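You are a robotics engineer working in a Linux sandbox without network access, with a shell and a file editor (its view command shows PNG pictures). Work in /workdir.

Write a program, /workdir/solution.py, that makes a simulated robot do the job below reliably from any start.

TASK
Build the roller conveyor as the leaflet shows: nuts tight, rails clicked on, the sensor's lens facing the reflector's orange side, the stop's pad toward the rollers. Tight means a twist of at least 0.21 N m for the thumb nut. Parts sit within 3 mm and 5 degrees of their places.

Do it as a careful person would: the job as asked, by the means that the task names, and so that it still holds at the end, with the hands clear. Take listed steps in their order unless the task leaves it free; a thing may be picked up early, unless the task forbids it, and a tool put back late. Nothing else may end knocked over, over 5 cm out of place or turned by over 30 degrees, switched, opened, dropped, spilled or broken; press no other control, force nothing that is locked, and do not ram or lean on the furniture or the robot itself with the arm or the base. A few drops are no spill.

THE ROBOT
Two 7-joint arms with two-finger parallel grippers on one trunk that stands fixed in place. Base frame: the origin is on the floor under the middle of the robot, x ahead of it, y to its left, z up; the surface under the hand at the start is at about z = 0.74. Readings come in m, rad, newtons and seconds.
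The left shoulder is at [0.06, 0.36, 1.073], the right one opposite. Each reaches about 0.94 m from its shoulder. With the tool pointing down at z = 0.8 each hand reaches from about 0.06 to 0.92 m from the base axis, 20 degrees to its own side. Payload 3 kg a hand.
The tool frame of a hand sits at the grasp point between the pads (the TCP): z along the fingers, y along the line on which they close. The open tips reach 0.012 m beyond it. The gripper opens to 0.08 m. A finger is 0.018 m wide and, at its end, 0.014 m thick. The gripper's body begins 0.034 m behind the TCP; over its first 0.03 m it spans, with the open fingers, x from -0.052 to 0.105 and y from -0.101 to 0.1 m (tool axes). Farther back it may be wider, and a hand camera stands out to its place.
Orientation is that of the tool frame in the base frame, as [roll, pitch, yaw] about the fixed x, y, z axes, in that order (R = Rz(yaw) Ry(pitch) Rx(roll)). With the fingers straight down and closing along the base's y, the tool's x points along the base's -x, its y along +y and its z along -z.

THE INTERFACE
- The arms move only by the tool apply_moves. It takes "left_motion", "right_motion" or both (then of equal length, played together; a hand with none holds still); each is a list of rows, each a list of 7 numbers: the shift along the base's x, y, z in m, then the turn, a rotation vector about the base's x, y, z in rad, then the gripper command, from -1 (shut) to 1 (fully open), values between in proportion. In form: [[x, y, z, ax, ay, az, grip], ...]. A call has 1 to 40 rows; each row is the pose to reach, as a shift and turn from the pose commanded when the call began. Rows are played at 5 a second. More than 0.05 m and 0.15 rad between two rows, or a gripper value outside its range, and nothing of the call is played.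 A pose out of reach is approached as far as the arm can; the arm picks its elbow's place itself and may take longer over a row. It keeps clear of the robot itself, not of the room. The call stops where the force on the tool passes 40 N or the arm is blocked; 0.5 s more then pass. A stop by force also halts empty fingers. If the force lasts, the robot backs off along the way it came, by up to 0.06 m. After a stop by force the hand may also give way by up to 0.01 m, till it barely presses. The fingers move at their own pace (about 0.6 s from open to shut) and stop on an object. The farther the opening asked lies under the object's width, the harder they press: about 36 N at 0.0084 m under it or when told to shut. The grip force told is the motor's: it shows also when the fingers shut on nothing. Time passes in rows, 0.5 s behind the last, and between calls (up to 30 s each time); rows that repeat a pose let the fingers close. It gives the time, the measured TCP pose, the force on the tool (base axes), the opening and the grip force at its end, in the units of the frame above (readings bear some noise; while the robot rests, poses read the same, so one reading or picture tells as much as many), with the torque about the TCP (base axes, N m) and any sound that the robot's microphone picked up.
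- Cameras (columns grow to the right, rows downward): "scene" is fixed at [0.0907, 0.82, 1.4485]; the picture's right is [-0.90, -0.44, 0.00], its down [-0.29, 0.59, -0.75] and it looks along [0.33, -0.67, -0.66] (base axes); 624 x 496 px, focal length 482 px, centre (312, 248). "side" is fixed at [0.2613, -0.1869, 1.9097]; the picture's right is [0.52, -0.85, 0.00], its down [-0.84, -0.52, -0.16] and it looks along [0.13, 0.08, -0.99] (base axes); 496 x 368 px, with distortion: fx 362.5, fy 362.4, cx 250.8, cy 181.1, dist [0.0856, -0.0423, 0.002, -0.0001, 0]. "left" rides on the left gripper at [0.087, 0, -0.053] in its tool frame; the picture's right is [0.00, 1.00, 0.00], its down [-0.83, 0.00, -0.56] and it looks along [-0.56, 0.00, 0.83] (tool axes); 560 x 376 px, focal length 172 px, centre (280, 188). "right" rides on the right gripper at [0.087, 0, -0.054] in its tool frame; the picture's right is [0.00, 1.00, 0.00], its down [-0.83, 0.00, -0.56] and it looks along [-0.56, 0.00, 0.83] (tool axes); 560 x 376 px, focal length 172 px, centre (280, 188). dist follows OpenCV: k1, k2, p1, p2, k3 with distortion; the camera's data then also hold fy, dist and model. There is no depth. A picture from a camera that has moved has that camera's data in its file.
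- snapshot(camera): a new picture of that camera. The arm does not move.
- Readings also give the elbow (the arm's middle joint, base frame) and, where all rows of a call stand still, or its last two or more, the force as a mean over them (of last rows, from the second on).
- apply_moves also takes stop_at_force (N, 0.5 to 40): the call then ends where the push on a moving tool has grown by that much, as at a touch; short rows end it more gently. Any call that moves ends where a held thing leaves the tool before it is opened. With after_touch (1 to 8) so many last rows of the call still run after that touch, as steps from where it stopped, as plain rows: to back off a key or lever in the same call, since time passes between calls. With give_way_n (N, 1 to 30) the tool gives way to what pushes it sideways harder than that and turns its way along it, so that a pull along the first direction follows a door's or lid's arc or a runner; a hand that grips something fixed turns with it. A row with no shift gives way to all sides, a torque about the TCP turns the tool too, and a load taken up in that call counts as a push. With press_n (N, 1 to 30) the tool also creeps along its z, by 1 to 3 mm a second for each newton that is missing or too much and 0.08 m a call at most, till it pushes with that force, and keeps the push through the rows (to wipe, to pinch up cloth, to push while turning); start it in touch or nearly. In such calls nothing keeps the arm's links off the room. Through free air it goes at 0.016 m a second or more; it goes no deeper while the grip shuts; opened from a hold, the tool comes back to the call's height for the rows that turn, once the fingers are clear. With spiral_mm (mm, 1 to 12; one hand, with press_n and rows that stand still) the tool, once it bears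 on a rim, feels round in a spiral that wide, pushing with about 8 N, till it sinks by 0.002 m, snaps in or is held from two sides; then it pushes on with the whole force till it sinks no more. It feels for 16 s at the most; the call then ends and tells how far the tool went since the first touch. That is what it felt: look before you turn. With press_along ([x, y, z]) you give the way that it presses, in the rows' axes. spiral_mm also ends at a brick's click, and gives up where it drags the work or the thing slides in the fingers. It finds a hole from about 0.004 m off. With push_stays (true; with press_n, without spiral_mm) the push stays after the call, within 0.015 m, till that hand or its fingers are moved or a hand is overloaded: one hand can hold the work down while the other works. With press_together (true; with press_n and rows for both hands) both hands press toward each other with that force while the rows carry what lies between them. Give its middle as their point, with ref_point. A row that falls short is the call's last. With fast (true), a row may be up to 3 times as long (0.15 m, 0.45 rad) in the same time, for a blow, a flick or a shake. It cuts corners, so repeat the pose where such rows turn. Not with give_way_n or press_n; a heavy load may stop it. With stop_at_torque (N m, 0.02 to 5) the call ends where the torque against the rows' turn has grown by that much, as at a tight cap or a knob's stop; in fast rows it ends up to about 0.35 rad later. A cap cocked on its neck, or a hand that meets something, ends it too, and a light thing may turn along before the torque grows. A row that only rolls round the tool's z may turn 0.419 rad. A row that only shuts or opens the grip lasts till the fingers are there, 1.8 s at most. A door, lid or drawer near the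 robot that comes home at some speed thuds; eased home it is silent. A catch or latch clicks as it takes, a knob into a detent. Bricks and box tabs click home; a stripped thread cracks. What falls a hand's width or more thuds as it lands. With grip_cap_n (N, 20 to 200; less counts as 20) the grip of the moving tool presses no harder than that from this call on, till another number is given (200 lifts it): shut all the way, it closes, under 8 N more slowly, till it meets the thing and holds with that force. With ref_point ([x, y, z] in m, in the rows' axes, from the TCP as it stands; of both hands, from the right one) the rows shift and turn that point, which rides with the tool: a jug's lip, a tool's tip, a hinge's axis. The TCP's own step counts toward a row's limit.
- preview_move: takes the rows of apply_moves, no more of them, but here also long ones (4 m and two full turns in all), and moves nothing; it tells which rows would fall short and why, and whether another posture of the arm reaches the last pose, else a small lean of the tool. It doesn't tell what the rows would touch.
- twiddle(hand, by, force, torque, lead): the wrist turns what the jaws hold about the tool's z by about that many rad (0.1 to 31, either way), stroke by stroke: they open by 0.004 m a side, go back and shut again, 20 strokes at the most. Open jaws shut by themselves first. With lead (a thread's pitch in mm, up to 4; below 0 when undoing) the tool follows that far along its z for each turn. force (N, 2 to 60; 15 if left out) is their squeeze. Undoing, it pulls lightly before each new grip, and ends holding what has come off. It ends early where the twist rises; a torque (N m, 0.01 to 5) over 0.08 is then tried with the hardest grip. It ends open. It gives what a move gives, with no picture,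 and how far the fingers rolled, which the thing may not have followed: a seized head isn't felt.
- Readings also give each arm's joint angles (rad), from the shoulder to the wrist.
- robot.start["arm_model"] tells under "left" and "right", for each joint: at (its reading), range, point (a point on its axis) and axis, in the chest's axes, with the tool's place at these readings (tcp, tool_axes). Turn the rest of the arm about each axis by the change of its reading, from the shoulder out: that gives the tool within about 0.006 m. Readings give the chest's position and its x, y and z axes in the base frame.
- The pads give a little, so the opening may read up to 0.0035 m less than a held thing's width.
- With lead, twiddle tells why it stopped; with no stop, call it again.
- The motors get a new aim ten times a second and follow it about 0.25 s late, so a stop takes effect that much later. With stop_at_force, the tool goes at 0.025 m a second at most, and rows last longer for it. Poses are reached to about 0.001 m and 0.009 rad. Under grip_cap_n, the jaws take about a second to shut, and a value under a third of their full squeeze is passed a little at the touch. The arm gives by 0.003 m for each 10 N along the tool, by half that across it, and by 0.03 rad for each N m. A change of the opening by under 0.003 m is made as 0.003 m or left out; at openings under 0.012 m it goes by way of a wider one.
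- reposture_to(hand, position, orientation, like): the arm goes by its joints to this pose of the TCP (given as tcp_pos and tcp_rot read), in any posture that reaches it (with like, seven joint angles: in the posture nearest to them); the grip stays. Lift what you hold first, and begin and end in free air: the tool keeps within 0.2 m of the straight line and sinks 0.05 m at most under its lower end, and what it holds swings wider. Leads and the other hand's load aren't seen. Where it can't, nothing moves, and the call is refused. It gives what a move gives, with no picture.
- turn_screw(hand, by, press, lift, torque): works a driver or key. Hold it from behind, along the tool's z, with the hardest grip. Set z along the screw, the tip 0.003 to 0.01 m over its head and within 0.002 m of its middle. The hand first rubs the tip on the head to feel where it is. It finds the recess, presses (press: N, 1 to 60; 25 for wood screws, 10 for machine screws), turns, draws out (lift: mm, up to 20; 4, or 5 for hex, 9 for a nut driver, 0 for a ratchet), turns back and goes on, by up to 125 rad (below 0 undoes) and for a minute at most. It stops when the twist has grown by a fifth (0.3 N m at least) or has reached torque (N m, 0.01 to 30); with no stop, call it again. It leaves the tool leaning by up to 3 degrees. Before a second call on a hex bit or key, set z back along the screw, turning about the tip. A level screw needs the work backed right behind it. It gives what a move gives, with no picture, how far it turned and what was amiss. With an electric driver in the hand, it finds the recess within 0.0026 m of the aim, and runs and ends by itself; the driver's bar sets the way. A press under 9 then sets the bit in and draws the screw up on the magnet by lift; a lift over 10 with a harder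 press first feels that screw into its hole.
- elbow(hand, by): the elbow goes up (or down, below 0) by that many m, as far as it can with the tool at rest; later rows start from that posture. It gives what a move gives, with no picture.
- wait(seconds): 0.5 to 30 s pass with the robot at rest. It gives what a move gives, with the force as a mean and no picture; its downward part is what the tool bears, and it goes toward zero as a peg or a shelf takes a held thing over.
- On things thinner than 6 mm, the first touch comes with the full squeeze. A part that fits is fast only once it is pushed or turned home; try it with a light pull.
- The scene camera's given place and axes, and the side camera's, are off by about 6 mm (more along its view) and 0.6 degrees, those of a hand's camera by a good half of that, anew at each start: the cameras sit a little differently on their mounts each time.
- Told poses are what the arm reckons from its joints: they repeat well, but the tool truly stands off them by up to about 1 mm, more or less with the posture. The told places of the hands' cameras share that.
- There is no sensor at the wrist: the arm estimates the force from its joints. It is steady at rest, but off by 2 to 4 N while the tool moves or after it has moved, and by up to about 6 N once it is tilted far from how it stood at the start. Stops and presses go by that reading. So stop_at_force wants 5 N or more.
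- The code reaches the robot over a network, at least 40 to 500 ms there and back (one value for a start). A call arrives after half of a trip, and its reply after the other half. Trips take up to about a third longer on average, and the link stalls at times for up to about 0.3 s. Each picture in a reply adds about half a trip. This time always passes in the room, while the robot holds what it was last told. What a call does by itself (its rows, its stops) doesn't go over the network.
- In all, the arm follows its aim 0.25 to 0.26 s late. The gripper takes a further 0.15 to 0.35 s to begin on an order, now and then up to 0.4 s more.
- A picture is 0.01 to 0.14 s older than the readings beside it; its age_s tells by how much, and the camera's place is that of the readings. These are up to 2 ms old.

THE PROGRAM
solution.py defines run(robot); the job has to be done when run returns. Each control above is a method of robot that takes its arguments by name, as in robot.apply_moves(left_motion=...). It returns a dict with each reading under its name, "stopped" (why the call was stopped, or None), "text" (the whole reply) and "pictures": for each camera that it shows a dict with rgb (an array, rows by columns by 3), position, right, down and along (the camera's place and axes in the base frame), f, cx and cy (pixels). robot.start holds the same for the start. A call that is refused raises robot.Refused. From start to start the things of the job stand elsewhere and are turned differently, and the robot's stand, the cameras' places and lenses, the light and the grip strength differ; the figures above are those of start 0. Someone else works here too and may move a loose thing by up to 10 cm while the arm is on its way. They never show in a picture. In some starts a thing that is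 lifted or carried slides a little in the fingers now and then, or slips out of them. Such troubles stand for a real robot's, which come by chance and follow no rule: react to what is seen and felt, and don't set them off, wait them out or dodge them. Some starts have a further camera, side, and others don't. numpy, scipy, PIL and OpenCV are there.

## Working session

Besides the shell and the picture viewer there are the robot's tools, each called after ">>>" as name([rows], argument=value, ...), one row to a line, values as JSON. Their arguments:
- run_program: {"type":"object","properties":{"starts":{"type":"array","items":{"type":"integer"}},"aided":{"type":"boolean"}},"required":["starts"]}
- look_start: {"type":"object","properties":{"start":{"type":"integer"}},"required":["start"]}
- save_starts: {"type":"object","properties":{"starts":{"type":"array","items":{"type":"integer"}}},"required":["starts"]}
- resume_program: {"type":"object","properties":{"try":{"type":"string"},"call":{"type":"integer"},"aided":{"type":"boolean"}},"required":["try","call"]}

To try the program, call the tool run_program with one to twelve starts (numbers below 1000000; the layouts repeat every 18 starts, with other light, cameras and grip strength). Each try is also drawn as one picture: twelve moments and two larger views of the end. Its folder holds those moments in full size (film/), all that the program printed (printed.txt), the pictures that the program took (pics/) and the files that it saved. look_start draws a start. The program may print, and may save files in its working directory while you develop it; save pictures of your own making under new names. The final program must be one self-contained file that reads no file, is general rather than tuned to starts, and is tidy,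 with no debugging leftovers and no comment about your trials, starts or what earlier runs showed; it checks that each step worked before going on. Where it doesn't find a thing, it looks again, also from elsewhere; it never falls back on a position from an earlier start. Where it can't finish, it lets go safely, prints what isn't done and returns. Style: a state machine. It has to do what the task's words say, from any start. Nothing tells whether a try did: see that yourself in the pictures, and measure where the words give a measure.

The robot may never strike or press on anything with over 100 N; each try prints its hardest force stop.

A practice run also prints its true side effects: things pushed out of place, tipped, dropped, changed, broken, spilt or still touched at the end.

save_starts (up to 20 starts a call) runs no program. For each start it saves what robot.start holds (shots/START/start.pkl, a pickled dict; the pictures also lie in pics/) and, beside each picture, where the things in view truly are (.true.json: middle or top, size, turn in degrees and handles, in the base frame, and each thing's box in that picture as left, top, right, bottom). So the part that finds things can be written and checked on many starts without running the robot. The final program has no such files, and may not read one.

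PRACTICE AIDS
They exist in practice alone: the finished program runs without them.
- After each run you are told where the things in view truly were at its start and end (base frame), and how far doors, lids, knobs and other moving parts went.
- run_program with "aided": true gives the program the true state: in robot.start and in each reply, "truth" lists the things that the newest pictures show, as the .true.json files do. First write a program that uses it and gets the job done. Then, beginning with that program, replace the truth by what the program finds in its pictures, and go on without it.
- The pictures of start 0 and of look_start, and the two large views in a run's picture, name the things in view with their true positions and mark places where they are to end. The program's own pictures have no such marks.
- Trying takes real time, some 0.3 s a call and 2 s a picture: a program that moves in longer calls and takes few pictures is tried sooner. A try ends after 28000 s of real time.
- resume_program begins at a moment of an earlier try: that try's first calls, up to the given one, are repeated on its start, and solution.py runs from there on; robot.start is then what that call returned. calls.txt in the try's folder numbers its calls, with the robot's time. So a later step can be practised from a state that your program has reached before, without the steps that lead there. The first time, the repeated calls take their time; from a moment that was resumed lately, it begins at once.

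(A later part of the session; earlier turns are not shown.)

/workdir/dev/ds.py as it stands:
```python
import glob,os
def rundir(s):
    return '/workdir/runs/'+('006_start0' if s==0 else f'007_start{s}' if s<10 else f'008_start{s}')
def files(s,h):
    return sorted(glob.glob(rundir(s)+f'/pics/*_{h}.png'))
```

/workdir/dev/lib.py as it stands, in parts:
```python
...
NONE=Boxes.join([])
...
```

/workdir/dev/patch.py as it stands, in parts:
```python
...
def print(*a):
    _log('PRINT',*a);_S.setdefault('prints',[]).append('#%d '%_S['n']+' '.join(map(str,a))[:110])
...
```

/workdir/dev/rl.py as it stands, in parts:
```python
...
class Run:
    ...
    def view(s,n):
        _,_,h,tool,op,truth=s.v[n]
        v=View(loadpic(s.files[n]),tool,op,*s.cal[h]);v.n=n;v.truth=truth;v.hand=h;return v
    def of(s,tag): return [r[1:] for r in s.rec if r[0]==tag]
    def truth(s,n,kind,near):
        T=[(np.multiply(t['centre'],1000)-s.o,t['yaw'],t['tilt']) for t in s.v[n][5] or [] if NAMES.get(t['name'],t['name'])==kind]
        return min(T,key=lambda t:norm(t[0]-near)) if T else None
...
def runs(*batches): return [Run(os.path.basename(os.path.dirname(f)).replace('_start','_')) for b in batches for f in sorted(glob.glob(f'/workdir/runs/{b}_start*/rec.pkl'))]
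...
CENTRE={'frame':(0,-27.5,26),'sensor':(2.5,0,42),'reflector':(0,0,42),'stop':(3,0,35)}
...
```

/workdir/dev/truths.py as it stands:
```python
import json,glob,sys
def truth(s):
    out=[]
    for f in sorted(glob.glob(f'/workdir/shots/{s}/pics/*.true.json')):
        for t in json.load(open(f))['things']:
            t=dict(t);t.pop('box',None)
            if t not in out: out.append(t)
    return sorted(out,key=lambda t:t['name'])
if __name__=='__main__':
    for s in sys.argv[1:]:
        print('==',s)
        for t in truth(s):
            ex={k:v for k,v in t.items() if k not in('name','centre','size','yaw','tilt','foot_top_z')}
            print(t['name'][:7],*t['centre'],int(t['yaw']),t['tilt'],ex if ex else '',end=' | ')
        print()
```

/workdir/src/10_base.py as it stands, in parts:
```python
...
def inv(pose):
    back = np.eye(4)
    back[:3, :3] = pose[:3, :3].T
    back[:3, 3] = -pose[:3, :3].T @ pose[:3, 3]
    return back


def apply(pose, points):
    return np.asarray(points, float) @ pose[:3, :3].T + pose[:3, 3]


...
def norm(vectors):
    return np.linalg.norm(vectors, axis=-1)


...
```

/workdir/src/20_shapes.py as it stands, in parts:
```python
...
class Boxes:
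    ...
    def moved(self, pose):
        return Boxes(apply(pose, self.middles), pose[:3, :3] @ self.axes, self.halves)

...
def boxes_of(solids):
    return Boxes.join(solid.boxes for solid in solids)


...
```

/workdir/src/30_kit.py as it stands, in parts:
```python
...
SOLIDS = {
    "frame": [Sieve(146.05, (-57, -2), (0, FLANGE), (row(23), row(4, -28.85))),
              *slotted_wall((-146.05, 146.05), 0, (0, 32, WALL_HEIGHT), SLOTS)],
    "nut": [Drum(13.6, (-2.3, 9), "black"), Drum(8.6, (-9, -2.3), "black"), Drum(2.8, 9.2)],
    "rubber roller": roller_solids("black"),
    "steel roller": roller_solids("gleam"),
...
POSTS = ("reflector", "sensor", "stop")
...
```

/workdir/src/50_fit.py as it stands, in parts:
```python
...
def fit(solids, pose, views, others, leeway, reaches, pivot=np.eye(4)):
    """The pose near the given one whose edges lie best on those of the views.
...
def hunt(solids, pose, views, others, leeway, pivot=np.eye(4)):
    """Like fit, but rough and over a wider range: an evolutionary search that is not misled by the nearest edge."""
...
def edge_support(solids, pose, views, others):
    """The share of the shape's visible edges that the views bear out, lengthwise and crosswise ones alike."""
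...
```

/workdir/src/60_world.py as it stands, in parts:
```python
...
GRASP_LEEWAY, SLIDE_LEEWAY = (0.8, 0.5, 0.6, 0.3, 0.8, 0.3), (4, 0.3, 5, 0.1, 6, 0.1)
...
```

```bash
cd /workdir && cat src/40_view.py src/50_fit.py; cat dev/build.py dev/patch.py dev/ed.py dev/lg.sh
```

```text
# ---------------------------------------------------------------- pictures

def told_camera(picture):
    pose = shift(*np.multiply(picture["position"], 1000))
    pose[:3, :3] = np.transpose([picture["right"], picture["down"], picture["along"]])
    return pose


class View:
    """One picture of a hand camera, placed in the bench frame."""

    def __init__(self, picture, tool, opening, bench, mount):
        self.rgb = np.asarray(picture["rgb"], np.uint8)
        self.focal = picture["f"]
        self.centre = np.array([picture["cx"], picture["cy"]]) - 0.5
        self.told, self.told_tool, self.opening = told_camera(picture), tool, round(opening)
        self.place(bench, mount)

    def place(self, bench, mount):
        """bench: the bench frame as the arm reckons it; mount: the camera against its told pose."""
        self.pose = inv(bench) @ self.told @ mount
        self.tool = inv(bench) @ self.told_tool
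        self.eye = place_of(self.pose)
        self.open = np.zeros(self.rgb.shape[:2], np.float32)
        self.open[2:-2, 2:-2] = 1
        own = Boxes.join([fingers(self.opening).grown(0.5), Block(20, 101, (-60, -33)).boxes]).moved(self.tool)
        for corners in own.corners():
            cv2.fillConvexPoly(self.open, cv2.convexHull(self.project(corners).round().astype(np.int32)), 0)
        self.open = cv2.erode(self.open, np.ones((3, 3)))

    def depth(self, points):
        return (points - self.eye) @ self.pose[:3, 2]

    def project(self, points):
        local = (points - self.eye) @ self.pose[:3, :3]
        return self.centre + self.focal * local[..., :2] / np.maximum(local[..., 2:], 1.0)

    def rays(self, pixels):
        local = (pixels - self.centre) / self.focal
        return unit(local @ self.pose[:3, :2].T + self.pose[:3, 2])

    def on_level(self, pixels, z):
        rays = self.rays(pixels)
        return self.eye + rays * (z - self.eye[2]) / rays[..., 2:]

    def shows(self, points):
        return (sample(self.open, self.project(points)) > 0.9) & (self.depth(points) > 15)

    def watches(self, place, others):
        """Whether the place is near and in plain sight."""
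        return norm(place - self.eye) < 290 and self.shows(place[None])[0] and not others.hide(place[None], self.eye)[0]

    def grey(self):
        return self.rgb.astype(np.float32).mean(2)

    def white(self):
        """What a grey as bright as the table top looks like; it takes out exposure and colour cast."""
        spots = level_grid(*TABLE_TOP, TABLE, 8).reshape(-1, 3)
        colours = sample(self.rgb, self.project(spots[self.shows(spots) & (norm(spots - self.eye) < 450)])) + 2.0
        redness, blueness = np.log(colours[:, ::2] / colours[:, 1:2]).T
        brown = (abs(redness - 0.24) < 0.15) & (abs(blueness + 0.3) < 0.18) & (redness - blueness > 0.33)
        return np.float32((np.median(colours[brown], 0) if brown.sum() > 20 else (125, 100, 75)) * TABLE_TO_GREY)

    def colours(self):
        """For each colour of the kit, how well each pixel matches it, from 0 to 1."""
        logs = np.log((cv2.GaussianBlur(self.rgb.astype(np.float32), (0, 0), 0.7) + 2) / self.white)
        light, red, blue = logs.max(2), logs[..., 0] - logs[..., 1], logs[..., 2] - logs[..., 1]
        tint = np.hypot(red, blue)
        white = ramp(light, -0.55, -0.3) * ramp(tint, 0.28, 0.18)
        specks = cv2.blur(cv2.morphologyEx(np.exp(logs[..., 1]), cv2.MORPH_BLACKHAT, np.ones((7, 7))), (9, 9))
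        return {
            "blue": ramp(blue - red, 0.3, 0.7),
            "yellow": ramp(blue, -0.6, -0.95) * ramp(red, 0.55, 0.42),
            "red": ramp(red, 0.42, 0.62) * ramp(blue, -0.65, -0.4),
            "orange": ramp(red, 0.38, 0.52) * ramp(blue, -0.4, -0.65),
            "black": ramp(light, -0.35, -0.6) * ramp(tint, 0.36, 0.2),
            "dark": ramp(light, -0.3, -0.6),
            "white": white,
            "plain": white * ramp(specks, 0.07, 0.025),
            "table": ramp(np.hypot(red - 0.22, blue + 0.26), 0.2, 0.1),
            "gleam": ramp(tint, 0.36, 0.22) * ramp(light, -0.9, -0.6),
            "metal": ramp(tint, 0.7, 0.5) * ramp(light, -0.9, -0.5),
        }

    def slopes(self):
        """The picture's slopes to the right and downward, in brightness and in two stressed tints."""
        mix = np.float32([[1 / 3, 1 / 3, 1 / 3], [1.5, -1.5, 0], [0.75, 0.75, -1.5]])
        image = cv2.GaussianBlur(cv2.transform(self.rgb / self.white, mix), (0, 0), 0.6)
        return [cv2.Sobel(image, cv2.CV_32F, 1 - k, k) / 8 for k in (0, 1)]

    def sharpness(self, pixels, across):
        """How clearly the picture changes at these pixels in the given direction alone."""
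        right, down = (sample(slope, pixels) for slope in self.slopes)
        x, y = across[..., :1], across[..., 1:]
        return np.maximum(norm(right * x + down * y) - 1.3 * norm(right * y - down * x), 0)


def ramp(values, none, full):
    return np.clip((values - none) / (full - none), 0, 1)


def sample(image, pixels):
    """The image's values at these pixels; zero outside it."""
    maps = np.clip(pixels, -9, 9999).astype(np.float32).reshape(len(pixels), -1, 2) if len(pixels) else None
    shape = pixels.shape[:-1] + image.shape[2:]
    return np.zeros(shape) if maps is None else cv2.remap(image, maps, None, cv2.INTER_LINEAR).reshape(shape)


# ---------------------------------------------------------------- fitting a shape to pictures

class Outline:
    """The points on a shape's edges that one view shows, and what the picture holds across them."""

    def __init__(self, solids, pose, view, others):
        eye = apply(inv(pose), view.eye)
        edges = [solid.edges(eye) for solid in solids]
        counts = [len(rows) for rows in edges]
        colour = np.repeat([solid.colour for solid in solids], counts)
        point, along, one, two = np.concatenate(edges).transpose(1, 0, 2)
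        facing = np.array([((eye - point) * face).sum(1) > 0 for face in (one, two)])
        placed, outward, own = apply(pose, point), one + two, boxes_of(solids)
        # Edges are judged in groups: either end, either side of the main solid, either side of the rest.
        side = (outward @ np.cross(eye, EX) > 0) + np.where(np.arange(len(point)) < len(edges[0]), 2, 4)
        group = np.where(abs(along[:, 0]) > 0.7, side, point[:, 0] > 0)
        keep = np.flatnonzero(facing.any(0) & view.shows(placed))
        for face, other in ((one, two), (two, one)):
            probe = point[keep] + 0.3 * face[keep] - 0.1 * other[keep]
            keep = keep[~(abs((probe - own.middles[:, None]) @ own.axes) < own.halves[:, None]).all(2).any(0)]
        keep = keep[~own.hide(point[keep] + 0.2 * outward[keep], eye) & ~others.grown(-1).hide(placed[keep], view.eye)]
        self.view, self.points, self.colour = view, placed[keep], colour[keep]
        self.pixels = view.project(self.points)
        along, outward = (view.project(self.points + 0.1 * way[keep] @ pose[:3, :3].T) - self.pixels
                          for way in (along, outward))
        self.across = unit(along[:, ::-1] * (1, -1))
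        self.across *= np.where((self.across * outward).sum(1) < 0, -1, 1)[:, None]
        self.bounding, self.group = ~facing.all(0)[keep], group[keep]
        self.weight = np.where(self.bounding, 1, 0.4) * np.minimum(10 * norm(along), 1.5)
        self.scale = view.focal / view.depth(self.points)
        # The flanks of a shiny drum mirror the ground, so it may look that much slimmer.
        self.flank = np.repeat([solid.flank for solid in solids], counts)[keep] * self.scale * (self.group > 1)

    def evidence(self, offsets):
        """Edge strength at these offsets (pixels) across the outline, and its worth given the colour inside."""
        across = self.across[:, None]
        pixels = self.pixels[:, None] + offsets[..., None] * across
        strength = self.view.sharpness(pixels, across)
        worth = strength / (strength + 0.015)
        for name in set(self.colour) - {"metal"}:
            mine = (self.colour == name) & self.bounding
            if name == "gleam":
                mine &= self.scale.max() < 2
                pace = (across * self.scale[:, None, None])[mine]
                inside, outside = (np.mean([self.view.sharpness(pixels[mine] + k * pace, across[mine]) for k in ks], 0)
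                                   for ks in (np.arange(-13, -2.9, 1.25), np.arange(1, 6.1, 1.25)))
                worth[mine] *= (inside / (inside + outside + 0.005)) ** 2 * 1.5
            else:
                inside, outside = (sample(self.view.colours[name], (pixels + k * across)[mine]) for k in (-2, 2.5))
                worth[mine] *= (0.05 + 0.95 * inside) * (1 - (0.15 if name == "white" else 0.5) * outside)
        return strength, worth

    def matches(self, reach):
        """For each point, the offsets of the picture's edges within reach (mm) and their worth."""
        count = int(min(reach * self.scale.max(), 24)) + 3
        offsets = np.arange(-count, count + 1.0)
        strength, worth = self.evidence(offsets)
        before, here, after = strength[:, :-2], strength[:, 1:-1], strength[:, 2:]
        peak = (here > before) & (here >= after)
        exact = offsets[1:-1] + np.where(peak, 0.5 * (before - after) / (before + after - 2 * here - 1e-9), 0)
        worth = worth[:, 1:-1] * peak * here / (ndimage.maximum_filter1d(here, 7) + 1e-9)
        return np.c_[exact, exact + self.flank[:, None]], np.c_[worth, worth * (self.flank[:, None] > 0) * 0.9]


class HoleMarks:
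    """The holes of a sieve that one view shows; each counts as a level and an upright piece of edge."""

    def __init__(self, sieve, pose, view, others):
        holes = apply(pose, sieve.holes)
        dots = dark_dots(view, apply(pose, sieve.face), 330)
        distance, nearest = cKDTree(holes).query(dots)
        keep = (distance < 4.5) & (unit(view.eye - dots) @ pose[:3, 2] > 0.45)
        keep[keep] = ~others.grown(2).hide(dots[keep] + 6 * unit(view.eye - dots[keep]), view.eye)
        self.view, self.points = view, np.tile(holes[nearest[keep]], (2, 1))
        self.pixels = view.project(self.points)
        self.across = np.repeat(np.eye(2), keep.sum(), 0)
        self.offsets = ((np.tile(view.project(dots[keep]), (2, 1)) - self.pixels) * self.across).sum(1)
        self.weight, self.group = np.ones(len(self.points)), np.full(len(self.points), 6)
        self.scale = view.focal / view.depth(self.points)

    def matches(self, reach):
        return self.offsets[:, None], np.ones((len(self.offsets), 1))


def leverage_of(line, origin):
    """How far each of the points moves across its edge for each unit of a nudge."""
    moves = [np.broadcast_to(way, line.points.shape) for way in np.eye(3)]
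    moves += [np.cross(way, line.points - origin) for way in np.eye(3)]
    return np.transpose([((line.view.project(line.points + 1e-4 * move) - line.pixels) * line.across).sum(1) * 1e4
                         for move in moves])


def outlines(solids, pose, views, others):
    return [line for view in views if len((line := Outline(solids, pose, view, others)).points) > 4]


def hole_marks(solids, pose, views, others):
    others = Boxes.join([others, boxes_of(solids).moved(pose)])
    return [HoleMarks(solid, pose, view, others) for solid in solids if isinstance(solid, Sieve) for view in views]


def fit(solids, pose, views, others, leeway, reaches, pivot=np.eye(4)):
    """The pose near the given one whose edges lie best on those of the views.

    leeway: how far it may plausibly be off along and about the axes of the pivot, a frame on the shape (mm, degrees).
    """
    first = pose @ pivot
    restraint = np.kron(np.eye(2), first[:3, :3].T) / (np.array(leeway) * (1, 1, 1, DEG, DEG, DEG))[:, None]
    restraint = restraint.T @ restraint
    for reach in reaches:
        lines = [(line, leverage_of(line, place_of(pose @ pivot)), *line.matches(2 * reach))
                 for line in outlines(solids, pose, views, others) + hole_marks(solids, pose, views, others)]
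        step = np.zeros(6)
        for blur in reach * np.array([1, 0.8, 0.6, 0.5, 0.4]):
            normal, pull = restraint.copy(), -restraint @ gap_between(first, pose @ pivot)
            for line, leverage, offsets, worth in lines:
                width = np.maximum(blur * line.scale, 0.6)
                trust = worth ** 2 * np.exp(-0.5 * ((offsets - (leverage @ step)[:, None]) / width[:, None]) ** 2)
                total = trust.sum(1) + 1e-9
                weighted = leverage.T * line.weight * total / (total + 0.1) / (2 * width ** 2)
                normal += weighted @ leverage
                pull += weighted @ ((trust * offsets).sum(1) / total)
            step = np.linalg.solve(normal, pull)
        pose = nudged(pose @ pivot, step) @ inv(pivot)
    return pose


def hunt(solids, pose, views, others, leeway, pivot=np.eye(4)):
    """Like fit, but rough and over a wider range: an evolutionary search that is not misled by the nearest edge."""
    lines = outlines(solids, pose, views, others)
    if not lines:
        return pose
    reach, fields = 20, []
    for line in lines:
        offsets, worth = line.matches(2.5 * max(leeway[:3]))
        field = np.zeros((len(offsets), 4 * reach + 1), np.float32)
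        rows, columns = np.nonzero(worth * (abs(offsets) < reach - 2))
        field[rows, np.int32((2 * (offsets[rows, columns] + reach)).round())] = worth[rows, columns]
        fields.append(np.max([np.roll(field, k, 1) * np.exp(-k * k / 7) for k in range(-3, 4)], 0))
    field = np.concatenate(fields)
    leverage = np.float32(np.concatenate([leverage_of(line, place_of(pose @ pivot)) for line in lines]))
    weights = np.float32(np.concatenate([np.eye(6)[line.group] * line.weight[:, None] for line in lines]))
    spread_by = (np.array(leeway) * (1, 1, 1, DEG, DEG, DEG))[:, None] * np.kron(np.eye(2), (pose @ pivot)[:3, :3].T)
    chance, kept = np.random.default_rng(len(field)), np.zeros((1, 6))
    for size in (1.0, 0.4, 1.0, 0.3, 0.6, 0.2, 0.08):
        changes = chance.normal(0, size, (500, 6)) * (chance.random((500, 6)) < 0.5)
        changes = changes[changes.any(1)]
        trials = np.r_[kept, chance.choice(kept, len(changes)) + changes]
        columns = np.clip(np.float32(2 * trials @ spread_by) @ leverage.T + 2 * reach + 0.5, 0, 4 * reach)
        support = field.take(np.int32(columns) + np.arange(0, field.size, field.shape[1])) @ weights + 0.4
        kept = trials[np.argsort(0.02 * (trials ** 2).sum(1) - np.log(support).mean(1))[:30]]
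    return nudged(pose @ pivot, kept[0] @ spread_by) @ inv(pivot)


def edge_support(solids, pose, views, others):
    """The share of the shape's visible edges that the views bear out, lengthwise and crosswise ones alike."""
    borne, total = np.full(7, 0.4), np.full(7, 2.0)
    for line in outlines(solids, pose, views, others) + hole_marks(solids, pose, views, others):
        offsets, worth = line.matches(1)
        slack = np.maximum(0.7 * line.scale, 0.8)[:, None]
        borne += np.bincount(line.group, line.weight * (worth * np.exp(-0.5 * (offsets / slack) ** 2)).max(1), 7)
        total += np.bincount(line.group, line.weight, 7)
    return np.exp(np.average(np.log(borne / total), weights=np.sqrt(total - 1.99)))


def colour_support(solids, pose, views, others):
    """How well the views bear out the least convincing of the shape's colours; a hidden one is left in doubt."""
    own = boxes_of(solids).moved(pose)
    colour = np.repeat([solid.colour for solid in solids], [len(solid.boxes.halves) for solid in solids])
    tally = {name: np.array([12.0, 20.0]) for name in (set(colour) - {"metal"}) or {"metal"}}
    for view in views:
        corners = np.clip(view.project(own.corners().reshape(-1, 3)), 0, view.rgb.shape[1::-1])
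        size = np.ptp(corners, axis=0)
        pixels = corners.min(0) + size * level_grid((0.02, 0.02), (1, 1), 0, 0.04).reshape(-1, 3)[:, :2]
        rays = view.rays(pixels + np.array([[[1.5, 0]], [[-0.75, 1.3]], [[-0.75, -1.3]]]))
        entries = np.array([own.entries(view.eye, bundle) for bundle in rays])
        names, distance = colour[entries.argmin(1)], entries.min(1)
        inner = np.flatnonzero(np.isfinite(distance).all(0) & (names == names[0]).all(0))
        inner = inner[np.ptp(distance[:, inner], axis=0) < 5 * distance[0, inner] / view.focal]
        surface = view.eye + rays[0, inner] * distance[0, inner, None]
        seen = inner[view.shows(surface) & ~others.hide(surface, view.eye)]
        for name in tally:
            values = sample(view.colours[name], pixels[seen][names[0, seen] == name])
            tally[name] += np.array([values.sum(), len(values)]) * min(size.prod() / len(pixels), 6)
    return min(matched / area for matched, area in tally.values())


def streak_support(pose, views, others):
    """How clearly the views show the lengthwise streaks of a shiny roller in this pose."""
    borne, total = 0.2, 0.4
    for view in views:
        side = unit(np.cross(apply(inv(pose), view.eye), EX))
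        along, across = np.meshgrid(np.arange(-31.5, 32, 1.5), np.arange(-7.5, 8, 1.5))
        skin = apply(pose, np.stack([along, across, np.sqrt(100 - across ** 2)], -1) @ [EX, side, np.cross(EX, side)])
        hidden = others.hide((skin + 14 * unit(view.eye - skin)).reshape(-1, 3), view.eye).reshape(along.shape)
        shown = (view.shows(skin) & ~hidden).all(0)
        if shown.sum() > 9:
            grey = sample(view.grey, view.project(skin[:, shown])) / view.white.mean()
            streaks, specks = abs(grey[3:] - grey[:-3]).mean(), abs(grey[:, 3:] - grey[:, :-3]).mean()
            # From very near, the roller mirrors the things round it as specks.
            close = norm(view.eye - place_of(pose)) < CLOSE_UP
            borne += shown.mean() * ramp(streaks / (specks + 0.04), 1, 2 if close else 4)
            total += shown.mean()
    return min(1, 1.15 * borne / total)
import sys,glob,pickle,argparse
p=argparse.ArgumentParser();p.add_argument('--final',action='store_true');p.add_argument('--steps',type=int,default=999);p.add_argument('--limit',type=int,default=5400);p.add_argument('--resume',nargs='*',default=[]);p.add_argument('--extra')
a=p.parse_args()
s=''.join(open(f).read() for f in sorted(glob.glob('/workdir/src/*.py')))
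if not a.final:
    R=[pickle.load(open(f'/workdir/runs/{r.split(":")[0]}/rec.pkl','rb'))['snaps'][int(r.split(':')[1])] for r in a.resume]
    s+=f'\nRESUME={R!r}\nSTEPS={a.steps}\nLIMIT={a.limit}\n'+open('/workdir/dev/patch.py').read()+(open(a.extra).read() if a.extra else '')
compile(s,'solution.py','exec');open('/workdir/solution.py','w').write(s);print(len(s.split('\n')),'lines')


# ================= DEV ONLY =================
import pickle,time,re,traceback,builtins,base64,zlib
np.set_printoptions(precision=1,suppress=True,linewidth=200)
_L=[];_S={'n':0,'pic':0,'truth':None,'b':None,'clock':0,'rec':[],'snaps':{}}
_NAMES={'side frame':'frame','thumb nut':'nut','guide rail':'rail','light sensor':'sensor','end stop':'stop'}
_CENTRE={'frame':(0,-27.5,26),'sensor':(2.5,0,42),'reflector':(0,0,42),'stop':(3,0,35)}
def _log(*a):
    _L.append(' '.join(map(str,a)))
def print(*a):
    _log('PRINT',*a);_S.setdefault('prints',[]).append('#%d '%_S['n']+' '.join(map(str,a))[:110])
def _terr(kind,pose):
    if not _S['truth']: return ''
    b=_S['b'];o=np.round(b.arms[0].bench[:3,3]/10)*10;o[2]=752.7
    c=apply(pose,_CENTRE.get(kind,(0,0,0)))
    T=[(c-(np.multiply(t['centre'],1000)-o),t) for t in _S['truth'] if _NAMES.get(t['name'],t['name'])==kind]
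    if not T: return 'notruth'
    e,t=min(T,key=lambda p:norm(p[0]));return 'terr%s yaw%s tilt%s'%(e,t['yaw'],t['tilt'])
def _pt(p): return '%s y%.1f t%.1f'%(p[:3,3],yaw_of(p)/DEG,np.arccos(np.clip(p[2,2],-1,1))/DEG)
def _tt(p): return _pt(p@DOWN)
def _g(a,b): return gap_between(a,b)/(1,1,1,DEG,DEG,DEG)
def _wrap(cls,name):
    def deco(f):
        o=getattr(cls,name)
        def g(self,*a,**k): return f(o,self,*a,**k)
        g.__name__=name;setattr(cls,name,g)
    return deco
@_wrap(Arm,'call')
def _(o,self,control,**k):
    r=o(self,control,**k);_S['n']+=1;_S['clock']=r.get('clock',_S['clock'])
    if r.get('pictures'): _S['pic']+=1;_S['truth']=r.get('truth');_S['truth']=_S['truth']['things'] if isinstance(_S['truth'],dict) else _S['truth']
    if control=='twiddle': _log('   twiddle',r.get('fingers rolled'),r.get('strokes'),r['stopped'],'T',r[self.hand+'_wrist_torque'])
    elif control=='preview_move':
        if 'fall short' in r['text']: _log('   preview',r['text'][:200])
    elif r.get('stopped') or r.get('heard'): _log('   #%d'%_S['n'],'STOP',str(r.get('stopped'))[:90],'heard',r.get('heard'),'F',r[self.hand+'_ft_force'],_tt(self.pose))
    return r
@_wrap(Arm,'look')
def _(o,self):
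    v=o(self);v.n=_S['n'];_S['rec'].append(('view',v.n,self.hand,v.told_tool,v.opening,_S['truth']));return v
@_wrap(Arm,'feel')
def _(o,self,goal,*a,**k):
    r=o(self,goal,*a,**k);_log('   feel #%d left %.1f'%(_S['n'],r),'err',_g(goal,self.pose),'F',self.readings[self.hand+'_ft_force'],'w%.1f'%self.width);return r
@_wrap(Arm,'feel_round')
def _(o,self):
    p=self.pose;t=_S['clock'];r=o(self);_log('   spiral',_g(p,self.pose),'%.0fs'%(_S['clock']-t),self.readings['text'][:260].replace('\n',' '));return r
@_wrap(World,'sighting')
def _(o,self,part,views,doubt):
    r=o(self,part,views,doubt);_log('   sight',part.kind,[v.n for v in views],'m%.2f'%r.merit,_pt(r.pose),'d',_g(part.pose,r.pose),_terr(r.kind,r.pose))
    _S['rec'].append(('sight',_S['state'],part.kind,part.pose,[v.n for v in views],doubt,r.pose,r.merit,[(p.kind,p.pose) for p in self.parts if p is not part]));return r
@_wrap(World,'find_missing')
def _(o,self,views,area,heights,*a):
    n=list(self.parts);t=time.process_time();o(self,views,area,heights,*a)
    _S['rec'].append(('find',[v.n for v in views],area,heights,[(p.kind,p.pose) for p in n]))
    for p in self.parts:
        if p not in n: _log('   found',p.kind,'m%.2f'%p.merit,_pt(p.pose),_terr(p.kind,p.pose))
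    _log('   missing',{k:self.missing(k) for k in STOCK if self.missing(k)},'%.0fs'%(time.process_time()-t))
@_wrap(Planner,'next_step')
def _(o,self,job):
    t=time.process_time();st=o(self,job)
    if isinstance(st,Move):
        g=grasps_of(st.part.kind)[st.grasp]
        _log('== #%d t%d'%(_S['n'],_S['clock']),job.name,'|',st.part.kind,'fit' if st.job else 'ASIDE',st.arm.hand,_tt(st.part.pose@st.spin@g.tool),st.opening,'->',_tt(st.goal@g.tool),st.release,'cost %.1f'%st.cost,'%.0fs'%(time.process_time()-t))
    else: _log('== #%d t%d'%(_S['n'],_S['clock']),job.name,'fasten',st.arm.hand,_tt(st.tool),'%.1f'%st.cost)
    return st
def _snapshot(b):
    w=b.world
    return dict(parts=[(p.kind,p.pose.tolist(),float(p.merit)) for p in w.parts],jobs=[(w.parts.index(j.part) if j.part else None,bool(j.fast)) for j in w.jobs],
      leaflet={k:v.tolist() for k,v in w.leaflet.__dict__.items()},clutter={k:v.tolist() for k,v in w.clutter.__dict__.items()},
      arms=[(a.bench.tolist(),a.mount.tolist(),a.told_aim.tolist(),float(a.opening)) for a in b.arms],busy=b.arms.index(b.planner.busy) if b.planner.busy else 0)
def _restore(b,d):
    w=b.world;w.parts=[Part(k,np.array(p),m) for k,p,m in d['parts']]
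    for j,(i,f) in zip(w.jobs,d['jobs']): j.part,j.fast=None if i is None else w.parts[i],f
    w.leaflet,w.clutter=(Boxes.join([Boxes(**{k:np.array(v) for k,v in d[n].items()})] if d[n]['halves'] else []) for n in('leaflet','clutter'))
    for a,(be,m,t,op) in zip(b.arms,d['arms']): a.bench,a.mount,a.told_aim,a.opening=np.array(be),np.array(m),np.array(t),op
    b.planner.busy=b.arms[d['busy']];b.ready=True
def _state(name):
    @_wrap(Builder,name)
    def _(o,self):
        _S['b']=self;_S['state']=name
        if name=='find_plate' and RESUME and not self.ready:
            d=min(RESUME,key=lambda d:abs(d['clock']-self.arms[0].readings['clock']));_restore(self,d);_S['n']=d['n'];return self.choose
        if name=='choose':
            _S['snaps'][_S['n']]=dict(_snapshot(self),n=_S['n'],clock=_S['clock']);_log('.. choose #%d'%_S['n'])
            if len(_S['snaps'])>STEPS or time.time()-_S['t0']>LIMIT: _log('DEV STOP');return None
        if name in('put_back','put_down','search_seat','search','search_table','recover','inspect','take_stock','retire'): _log(' >',name,'#%d'%_S['n'])
        h=self.held;r=o(self)
        if name=='grasp': _log('   grip w%.1f'%self.step.arm.width,'g',self.step.arm.readings[self.step.arm.hand+'_finger_force'])
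        if name=='align':
            k=self.step.part.kind;a=self.step.arm
            _log('   align #%d'%_S['n'],'held d',_g(h,self.held),'drift',_g(self.step.goal,self.target@self.held),'prior',_terr(k,a.pose@h),'post',_terr(k,inv(self.target@self.held@inv(self.step.goal))@a.pose@self.held).split('yaw')[0])
            _S['rec'].append(('align',k,_S['n'],h,self.held,self.step.goal,self.target,bool(self.step.job),[(p.kind,p.pose) for p in self.world.parts]))
        return r
for _n in 'find_plate calibrate take_stock search search_table choose approach grasp carry align set_down release check screw press inspect recover back_away retire put_back put_down search_seat'.split():
    if hasattr(Builder,_n): _state(_n)
_run=run
def run(robot):
    _S['t0']=time.time()
    try: _run(robot)
    except BaseException: _log(traceback.format_exc());builtins.print(traceback.format_exc()[-600:])
    builtins.print('calls',_S['n'],'pics',_S['pic'],'sim',_S['clock'],'real %.0f cpu %.0f'%(time.time()-_S['t0'],time.process_time()),len(_S.get('prints',[]))-1,'fails',*_S.get('prints',[])[-1:])
    open('log.txt','w').write('\n'.join(_L)+'\n')
    pickle.dump(dict(rec=_S['rec'],snaps=_S['snaps'],cal={a.hand:(a.bench,a.mount) for a in _S['b'].arms}),open('rec.pkl','wb'))
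def sub(f,a,b,n=1):
    import glob
    f=f if '/' in f else glob.glob(f'/workdir/src/{f}*')[0]
    s=open(f).read();assert a in s,(f,a);open(f,'w').write(s.replace(a,b,n))
def between(f,a,b,new):
    import glob
    f=f if '/' in f else glob.glob(f'/workdir/src/{f}*')[0]
    s=open(f).read();i=s.index(a);j=s.index(b,i+1) if b else len(s);open(f,'w').write(s[:i]+new+s[j:])
# usage: lg.sh run_start from to
sed -n "$2,$3p" /workdir/runs/${1%_*}_start${1#*_}/log.txt | grep -v -E "^\.\. choose|force on the tool changed|> recover|missing \{\}" | sed -E 's/ +/ /g; s/\[ /[/g; s/ F \[[^]]*\]//; s/; the commanded.*heard/ heard/; s/; the commanded.*//' | cut -c1-165
```

```bash
cd /workdir && cat dev/t23.py dev/rl.py dev/lib.py; ls runs | tr '\n' ' '; df -h /workdir | tail -1
```

```text
from rl import *
ims=[]
for r in runs(*sys.argv[1:]):
    for k,n,h,h2,goal,target,job,parts in r.of('align'):
        v=r.view(n);c=np.array(CENTRE.get(k,(0,0,0)),float);t=r.truth(n,k,apply(v.tool@h,c))
        if not t: continue
        d=apply(inv(v.tool),t[0])-apply(h,c)
        if norm(d)>40: continue
        h2=examine_held(k,h,v);e=apply(h2,c)-apply(h,c)
        if norm(d)>2.6 or norm(e)>2.6:
            print(r.name,n,k[:6],'true',d.round(1),'est',e.round(1),'pitch %.1f'%gd(h,h2)[4],'sup %.2f %.2f'%tuple(edge_support(SOLIDS[k],v.tool@x,[v],NONE) for x in (h,h2)))
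            ims.append(overlay(v,[(SOLIDS[k],v.tool@h),(SOLIDS[k],v.tool@h2)],crop=(200,70,360,260),zoom=1.9))
save(chunks(ims,4))
from lib import *
class Run:
    def __init__(s,name):
        s.dir=glob.glob('/workdir/runs/'+name.replace('_','_start'))[0];s.name=name
        d=pickle.load(open(s.dir+'/rec.pkl','rb'));s.rec,s.cal,s.snaps=d['rec'],d['cal'],d['snaps']
        s.v={r[1]:r for r in s.rec if r[0]=='view'};s.start=int(name.split('_')[1]);s.o=np.array((*PLATES[s.start%18],752.7))
        s.files=dict(zip(s.v,sorted(glob.glob(s.dir+'/pics/*.png'),key=lambda f:int(os.path.basename(f).split('_')[0]))[-len(s.v):]))
    @functools.lru_cache(maxsize=40)
    def view(s,n):
        _,_,h,tool,op,truth=s.v[n]
        v=View(loadpic(s.files[n]),tool,op,*s.cal[h]);v.n=n;v.truth=truth;v.hand=h;return v
    def of(s,tag): return [r[1:] for r in s.rec if r[0]==tag]
    def truth(s,n,kind,near):
        T=[(np.multiply(t['centre'],1000)-s.o,t['yaw'],t['tilt']) for t in s.v[n][5] or [] if NAMES.get(t['name'],t['name'])==kind]
        return min(T,key=lambda t:norm(t[0]-near)) if T else None
    def world(s,n):
        d=s.snaps[max(k for k in s.snaps if k<=n)];w=World();w.parts=[Part(k,np.array(p),m) for k,p,m in d['parts']]
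        for j,(i,f) in zip(w.jobs,d['jobs']): j.part,j.fast=None if i is None else w.parts[i],f
        w.leaflet,w.clutter=(Boxes.join([Boxes(**{k:np.array(v) for k,v in d[n].items()})] if d[n]['halves'] else []) for n in('leaflet','clutter'))
        return w
def runs(*batches): return [Run(os.path.basename(os.path.dirname(f)).replace('_start','_')) for b in batches for f in sorted(glob.glob(f'/workdir/runs/{b}_start*/rec.pkl'))]
def known(parts): return Boxes.join([FIXTURES]+[Part(k,p).boxes for k,p in parts])
CENTRE={'frame':(0,-27.5,26),'sensor':(2.5,0,42),'reflector':(0,0,42),'stop':(3,0,35)}
def gd(a,b): return gap_between(a,b)/(1,1,1,DEG,DEG,DEG)
import os;os.environ["OPENBLAS_NUM_THREADS"]="1"
import glob,os,sys,json,pickle,time
from PIL import Image
for _f in sorted(glob.glob('/workdir/src/*.py')):
    exec(compile(open(_f).read(),_f,'exec'),globals())
from ds import *
from truths import truth
np.set_printoptions(precision=2,suppress=True,linewidth=200)
PLATES=[(500,-30),(600,-30),(600,20),(700,70),(650,-30),(650,70),(550,120),(500,120),(600,170),(600,120),(550,170),(700,-30),(600,70),(500,20),(650,-30),(650,120),(550,120),(500,70)]
def loadpic(path):
    p=json.load(open(path.replace('.png','.json')));p['rgb']=np.array(Image.open(path).convert('RGB'));return p
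def nominal(s,h):
    d=pickle.load(open(f'/workdir/shots/{s}/start.pkl','rb'))
    T=shift(*np.multiply(d[h+'_tcp_pos'],1000));T[:3,:3]=Rotation.from_euler('xyz',d[h+'_tcp_rot']).as_matrix()
    return inv(T)@told_camera(d['pictures'][h])
def mkview(f,s,bench=None,mount=None,opening=80):
    h='left' if 'left' in f else 'right';p=loadpic(f)
    if bench is None: bench,mount=pickle.load(open('/workdir/dev/cal.pkl','rb'))[s,h]
    v=View(p,told_camera(p)@inv(nominal(s,h)),opening,bench,mount);v.file=f;v.hand=h
    return v
def save(rows,out='a.png',scale=1):
    rows=[[np.uint8(np.clip(i if i.ndim==3 else np.dstack([i]*3),0,255)) for i in r] for r in rows]
    W=max(sum(i.shape[1]+4 for i in r) for r in rows);H=sum(max(i.shape[0] for i in r)+4 for r in rows)
    M=np.zeros((H,W,3),np.uint8);y=0
    for r in rows:
        x=0
        for i in r: M[y:y+i.shape[0],x:x+i.shape[1]]=i;x+=i.shape[1]+4
        y+=max(i.shape[0] for i in r)+4
    if scale!=1: M=cv2.resize(M,None,fx=scale,fy=scale,interpolation=cv2.INTER_AREA if scale<1 else cv2.INTER_CUBIC)
    Image.fromarray(M).save('/workdir/v/'+out)
def chunks(l,n): return [l[i:i+n] for i in range(0,len(l),n)]
def runview(run,n,s=0,opening=80):
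    return mkview(glob.glob(f'/workdir/runs/{run}_start{s}/pics/{n:03d}_*.png')[0],s,opening=opening)
def overlay(v,items,zoom=3,crop=None,margin=15,size=None):
    pts=[Outline(so,po,v,NONE).pixels for so,po in items]
    if crop is None:
        a=pts[0] if len(pts[0]) else np.array([[0,0],[560,376]]);crop=(*np.maximum(a.min(0)-margin,0).astype(int),*np.minimum(a.max(0)+margin,(560,376)).astype(int))
    l,t,r,b=crop
    if size: zoom=size/max(r-l,b-t)
    im=cv2.resize(v.rgb[t:b,l:r],None,fx=zoom,fy=zoom,interpolation=cv2.INTER_CUBIC)
    for k,a in enumerate(pts):
        for u in ((a-(l,t)+.5)*zoom-.5): cv2.circle(im,tuple(int(round(x)) for x in u),1,[(0,255,0),(255,0,255),(0,255,255),(255,255,0)][k%4],-1)
    return im
def plane(v,o,a,b,ar,br,res=.3,tick=10,gain=1):
    o,a,b=map(np.array,(o,a,b))
    A,B=np.meshgrid(np.arange(*ar,res),np.arange(*br,res))
    im=cv2.remap(v.rgb,v.project(o+A[...,None]*a+B[...,None]*b).astype(np.float32),None,cv2.INTER_CUBIC)
    im=np.uint8(255*(im/255.)**(1/gain))
    xs=range(int(np.ceil(ar[0]/tick))*tick,int(ar[1]),tick);ys=range(int(np.ceil(br[0]/tick))*tick,int(br[1]),tick)
    for x in xs:
        u=int((x-ar[0])/res);cv2.putText(im,str(x),(u-10,9),0,.28,(0,255,255))
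        for y in ys: cv2.circle(im,(u,int((y-br[0])/res)),1,(0,255,0),-1)
    for y in ys: cv2.putText(im,str(y),(0,int((y-br[0])/res)+3),0,.28,(0,255,255))
    return im
NAMES={'side frame':'frame','thumb nut':'nut','guide rail':'rail','light sensor':'sensor','end stop':'stop'}
def true_parts(s,things=None):
    out=[]
    for t in things or truth(s):
        k=NAMES.get(t['name'],t['name']);c=np.multiply(t['centre'],1000)-(*PLATES[s%18],752.7)
        if k in SOLIDS: out.append((k,c,t['yaw'],t['tilt']))
    return out
def allviews(s,skip=1): return [mkview(f,s) for h in HANDS for f in files(s,h)[skip:]]
NONE=Boxes.join([])
def survey(s): return [mkview(f,s) for h in HANDS for k,f in enumerate(files(s,h)) if k not in(0,5,6)]
AREA=TABLE_TOP
002_start2 003_start0 004_start0 006_start0 007_start1 007_start2 007_start3 007_start4 007_start5 007_start6 007_start7 007_start8 007_start9 008_start10 008_start11 008_start12 008_start13 008_start14 008_start15 008_start16 008_start17 009_start0 010_start0 011_start0 012_start0 013_start0 014_start0 015_start12 015_start2 015_start5 015_start9 016_start12 016_start2 016_start5 016_start9 017_start0 017_start1 017_start10 017_start12 017_start3 017_start5 017_start7 017_start9 /dev/vda        252G  2.2G   79G   3% /
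```

```bash
cd /workdir/dev && cat > t24.py <<'E'
from rl import *
for r in runs(*sys.argv[1:]):
    for k,n,h,h2,goal,target,job,parts in r.of('align'):
        v=r.view(n);c=np.array(CENTRE.get(k,(0,0,0)),float);t=r.truth(n,k,apply(v.tool@h,c))
        if not t: continue
        d=apply(inv(v.tool),t[0])-apply(h,c)
        if norm(d)>40: continue
        so,pose,pivot=SOLIDS[k],v.tool@h,inv(h)
        st,sl=(fit(so,g,[v],NONE,GRASP_LEEWAY,(1.5,1,.7),pivot) for g in (pose,hunt(so,pose,[v],NONE,SLIDE_LEEWAY,pivot)))
        col=[s for s in so if s.colour!='metal'] or so
        a=[edge_support(so,p,[v],NONE) for p in(st,sl)];b=[edge_support(col,p,[v],boxes_of([s for s in so if s not in col]).moved(p)) for p in(st,sl)]
        e=[apply(inv(v.tool)@p,c)-apply(h,c) for p in(st,sl)]
        if a[1]>1.12*a[0] or norm(d)>2.6 or k in POSTS: print(r.name,n,k[:6],'true',d.round(1),'st',e[0].round(1),'sl',e[1].round(1),np.round(a,2),np.round(b,2))
E
python3 t24.py 015 016 017
```

```text
015_12 62 steel  true [ 1.6  3.8 -0.1] st [-0.6 -0.1  0.2] sl [-1.3 -0.   0.5] [0.64 0.65] [0.64 0.63]
015_12 64 steel  true [ 6.2  4.2 -1.8] st [ 2.4 -0.5 -1. ] sl [ 3.2 -0.4 -0.6] [0.52 0.67] [0.44 0.66]
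015_12 80 steel  true [2.2 1.5 1.8] st [0.8 0.5 0.8] sl [-0.5  0.4  2.3] [0.57 0.57] [0.51 0.48]
015_12 82 steel  true [ 6.6  1.1 -0.2] st [ 1.5  0.4 -0.5] sl [2.6 0.7 0.8] [0.33 0.59] [0.25 0.51]
015_12 99 steel  true [1.3 3.3 0. ] st [-0.5 -0.4 -0.1] sl [-0.8 -0.4  0. ] [0.57 0.58] [0.54 0.54]
015_12 101 steel  true [ 6.3  4.  -2.6] st [ 2.  -0.   1.2] sl [ 4.1  0.  -1.4] [0.52 0.6 ] [0.5  0.55]
015_12 117 reflec true [ 2.2 -1.  -1.8] st [ 1.3  0.5 -1.7] sl [ 2.7  0.6 -3.1] [0.41 0.48] [0.42 0.51]
015_12 132 frame true [ 2.3  1.6 -0.2] st [ 1.9  1.2 -0. ] sl [ 1.9  1.2 -0.1] [0.7  0.71] [0.7  0.71]
015_12 164 nut true [11.8  0.7 -6.5] st [0.9 0.3 0.3] sl [12.8  0.6 -6.5] [0.33 0.65] [0.24 0.6 ]
015_2 57 steel  true [-2.1 -1.7 -0.3] st [-2.  -0.2  0.9] sl [-3.  -0.1  1.8] [0.56 0.57] [0.46 0.5 ]
015_2 72 steel  true [-1.2  2.6 -0.7] st [-0.3  0.5 -0.2] sl [ 0.1  0.1 -0.6] [0.31 0.28] [0.25 0.25]
016_5 193 sensor true [ 0.9 -0.9 -2.1] st [-0.5 -0.8 -0.6] sl [ 0.6 -0.8 -1.9] [0.28 0.28] [0.23 0.24]
016_5 208 reflec true [ 2.  -0.4 -2. ] st [ 1.   0.5 -1.9] sl [ 1.8  0.5 -2.6] [0.57 0.61] [0.52 0.58]
016_5 258 rubber true [0.8 1.  3. ] st [0.4 0.3 0.7] sl [-1.4  0.4  3.7] [0.56 0.58] [0.45 0.5 ]
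016_9 59 steel  true [1.4 1.  2.8] st [-0.2 -0.1  0.4] sl [0.9 0.  3.1] [0.37 0.6 ] [0.25 0.55]
016_9 180 sensor true [ 2.7  1.8 -3.3] st [-0.2  0.8 -0.8] sl [ 2.1  0.9 -3.5] [0.25 0.26] [0.21 0.22]
017_0 159 sensor true [ 2.5 -1.5 -0.4] st [ 1.3  0.1 -0.6] sl [ 2.4  0.1 -0.4] [0.58 0.58] [0.58 0.58]
017_0 218 steel  true [ 1.7  2.2 -0.1] st [-0.3  1.2  0.3] sl [-0.3  1.2 -0. ] [0.58 0.58] [0.51 0.54]
017_0 499 reflec true [0.1 1.1 0.6] st [ 0.3  1.4 -0.1] sl [ 0.3  1.4 -0.1] [0.6 0.6] [0.62 0.62]
017_0 517 sensor true [-0.9  0.6  1. ] st [-0.6  0.3 -0.4] sl [-0.9  0.4  0. ] [0.3  0.31] [0.28 0.29]
017_0 534 stop true [-2.2  0.2 -0.1] st [-2.  -0.4  0.2] sl [-2.3 -0.4  0.3] [0.57 0.57] [0.39 0.38]
017_0 551 stop true [-0.2  0.2  0.4] st [1.1 0.6 0.4] sl [-1.8  0.7  2.6] [0.33 0.41] [0.29 0.4 ]
017_10 177 nut true [-0.1  0.6  4.4] st [1.3 0.  3.7] sl [-1.   0.   5.4] [0.51 0.55] [0.45 0.49]
017_10 215 stop true [ 0.5 -0.5 -0.8] st [ 1.  -0.6 -0.6] sl [-1.1 -0.4  6. ] [0.25 0.42] [0.22 0.21]
017_10 283 steel  true [ 1.1 -0.2  3. ] st [ 1.8 -0.6  1.3] sl [ 0.8 -0.5  2.8] [0.57 0.54] [0.51 0.51]
017_10 319 steel  true [ 1.1 -0.9  2.7] st [ 1.5 -0.7  1.2] sl [ 1.1 -0.7  2.1] [0.55 0.52] [0.46 0.48]
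017_12 72 steel  true [ 3.7  1.6 -0.4] st [-0.4  0.5  0.8] sl [ 0.7  0.4 -0.4] [0.57 0.59] [0.49 0.55]
017_12 105 frame true [ 2.9  1.  -1. ] st [ 2.1  1.2 -0.4] sl [ 2.   1.2 -0.5] [0.74 0.74] [0.74 0.74]
017_12 180 reflec true [ 1.  -0.2  0. ] st [ 0.7 -0.6 -0.6] sl [ 0.8 -0.6 -0.7] [0.56 0.56] [0.53 0.53]
017_12 227 rubber true [ 0.3  0.5 -0.4] st [-0.8  0.4  1. ] sl [-1.6  0.3  0.7] [0.48 0.55] [0.42 0.49]
017_5 180 nut true [-3.6 -0.4 -3.2] st [-0.4 -0.3 -0.4] sl [ 1.8 -0.2 -2.3] [0.37 0.38] [0.42 0.44]
017_5 205 reflec true [0.2 0.  0.2] st [ 0.   0.5 -0.9] sl [ 0.1  0.5 -1. ] [0.52 0.52] [0.52 0.52]
017_5 220 nut true [-0.1  0.6 -6.4] st [-2.8 -0.1 -1.5] sl [ 1.9  0.5 -1.2] [0.28 0.3 ] [0.29 0.34]
```

```bash
cd /workdir && for r in 017_start0 017_start10 017_start12; do grep -E "^==|align|feel" runs/$r/log.txt | awk '/^==/{k=$0; sub(/.*\| /,"",k); sub(/ (left|right).*/,"",k)} /align/{a=1;next} /feel/{if(a){printf "%s:%s; ", k,$4};a=0}'; echo; done; sh dev/lg.sh 017_0 1 400 | tail -32
```

```text
sensor ASIDE:3.5; steel roller ASIDE:3.0; steel roller ASIDE:3.1; steel roller ASIDE:3.3; frame fit:3.0; frame fit:3.5; nut fit:3.6; nut fit:3.1; rubber roller fit:0.3; rubber roller fit:-0.2; steel roller fit:-0.2; steel roller fit:-0.4; steel roller fit:-0.2; steel roller fit:0.0; steel roller fit:-0.0; steel roller fit:-0.2; rail fit:2.6; rail fit:2.7; reflector fit:4.4; sensor fit:4.5; stop ASIDE:4.2; stop ASIDE:3.7; 
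steel roller ASIDE:3.4; steel roller ASIDE:3.4; frame fit:3.8; frame fit:3.5; nut fit:2.9; nut fit:6.7; nut fit:6.5; nut fit:2.9; stop ASIDE:-0.2; rubber roller fit:-0.2; rubber roller fit:0.6; steel roller fit:0.3; steel roller fit:0.5; steel roller fit:0.5; steel roller fit:0.2; 
steel roller ASIDE:3.3; steel roller ASIDE:2.9; steel roller ASIDE:3.7; frame fit:3.5; frame fit:4.3; nut fit:3.5; nut fit:3.8; reflector ASIDE:4.6; rubber roller fit:-0.2; rubber roller fit:-0.4; 
 align #551 held d [1. 0.6 0.5 0. -0.2 0.1] drift [0. 0. 0. 0. 0. -0.] prior terr[-0.4 -0.2 0. ] yaw-1.0 tilt3 post terr[-0.6 0.4 -1.2] 
 feel #553 left 3.7 err [-0. 0.1 3.7 -0.2 -0. 0.2] w53.0
 #555 STOP None heard thud [-204.3 95.1 89.8] y0.4 t59.8
 sight stop [556] m0.03 [-190.5 93.4 -13.3] y-179.5 t0.0 d [1.6 -1.6 -0.6 0. 0. 0.5] terr[228.5 -20.6 599.4] yaw-161.0 tilt180
 > search #556
 sight stop [558, 560, 562] m0.00 [-189. 94.6 -9.6] y-179.4 t0.1 d [3.1 -0.4 3.1 -0.1 0.1 0.6] terr[230.1 -19.3 603.1] yaw-161.0 tilt180
 missing {'stop': 1} 10s
 > search_table #562
Traceback (most recent call last):
 File "solution.py", line 2115, in run
 try: _run(robot)
 ~~~~^^^^^^^
 File "solution.py", line 2012, in run
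 Builder(robot).run()
 ~~~~~~~~~~~~~~~~~~^^
 File "solution.py", line 1674, in run
 state = state()
 File "solution.py", line 2042, in g
 def g(self,*a,**k): return f(o,self,*a,**k)
 ~^^^^^^^^^^^^^^^
 File "solution.py", line 2103, in _
 h=self.held;r=o(self)
 ~^^^^^^
 File "solution.py", line 1778, in search_table
 views, chance = [], np.random.default_rng(sum(job.failures for job in self.world.jobs))
 ~~~~~~~~~~~~~~~~~~~~~^^^^^^^^^^^^^^^^^^^^^^^^^^^^^^^^^^^^^^^^^^^^^^
 File "numpy/random/_generator.pyx", line 5082, in numpy.random._generator.default_rng
 File "numpy/random/_pcg64.pyx", line 123, in numpy.random._pcg64.PCG64.__init__
 File "numpy/random/bit_generator.pyx", line 535, in numpy.random.bit_generator.BitGenerator.__init__
 File "numpy/random/bit_generator.pyx", line 307, in numpy.random.bit_generator.SeedSequence.__init__
TypeError: SeedSequence expects int or sequence of ints for entropy not 6.6000000000000005
```

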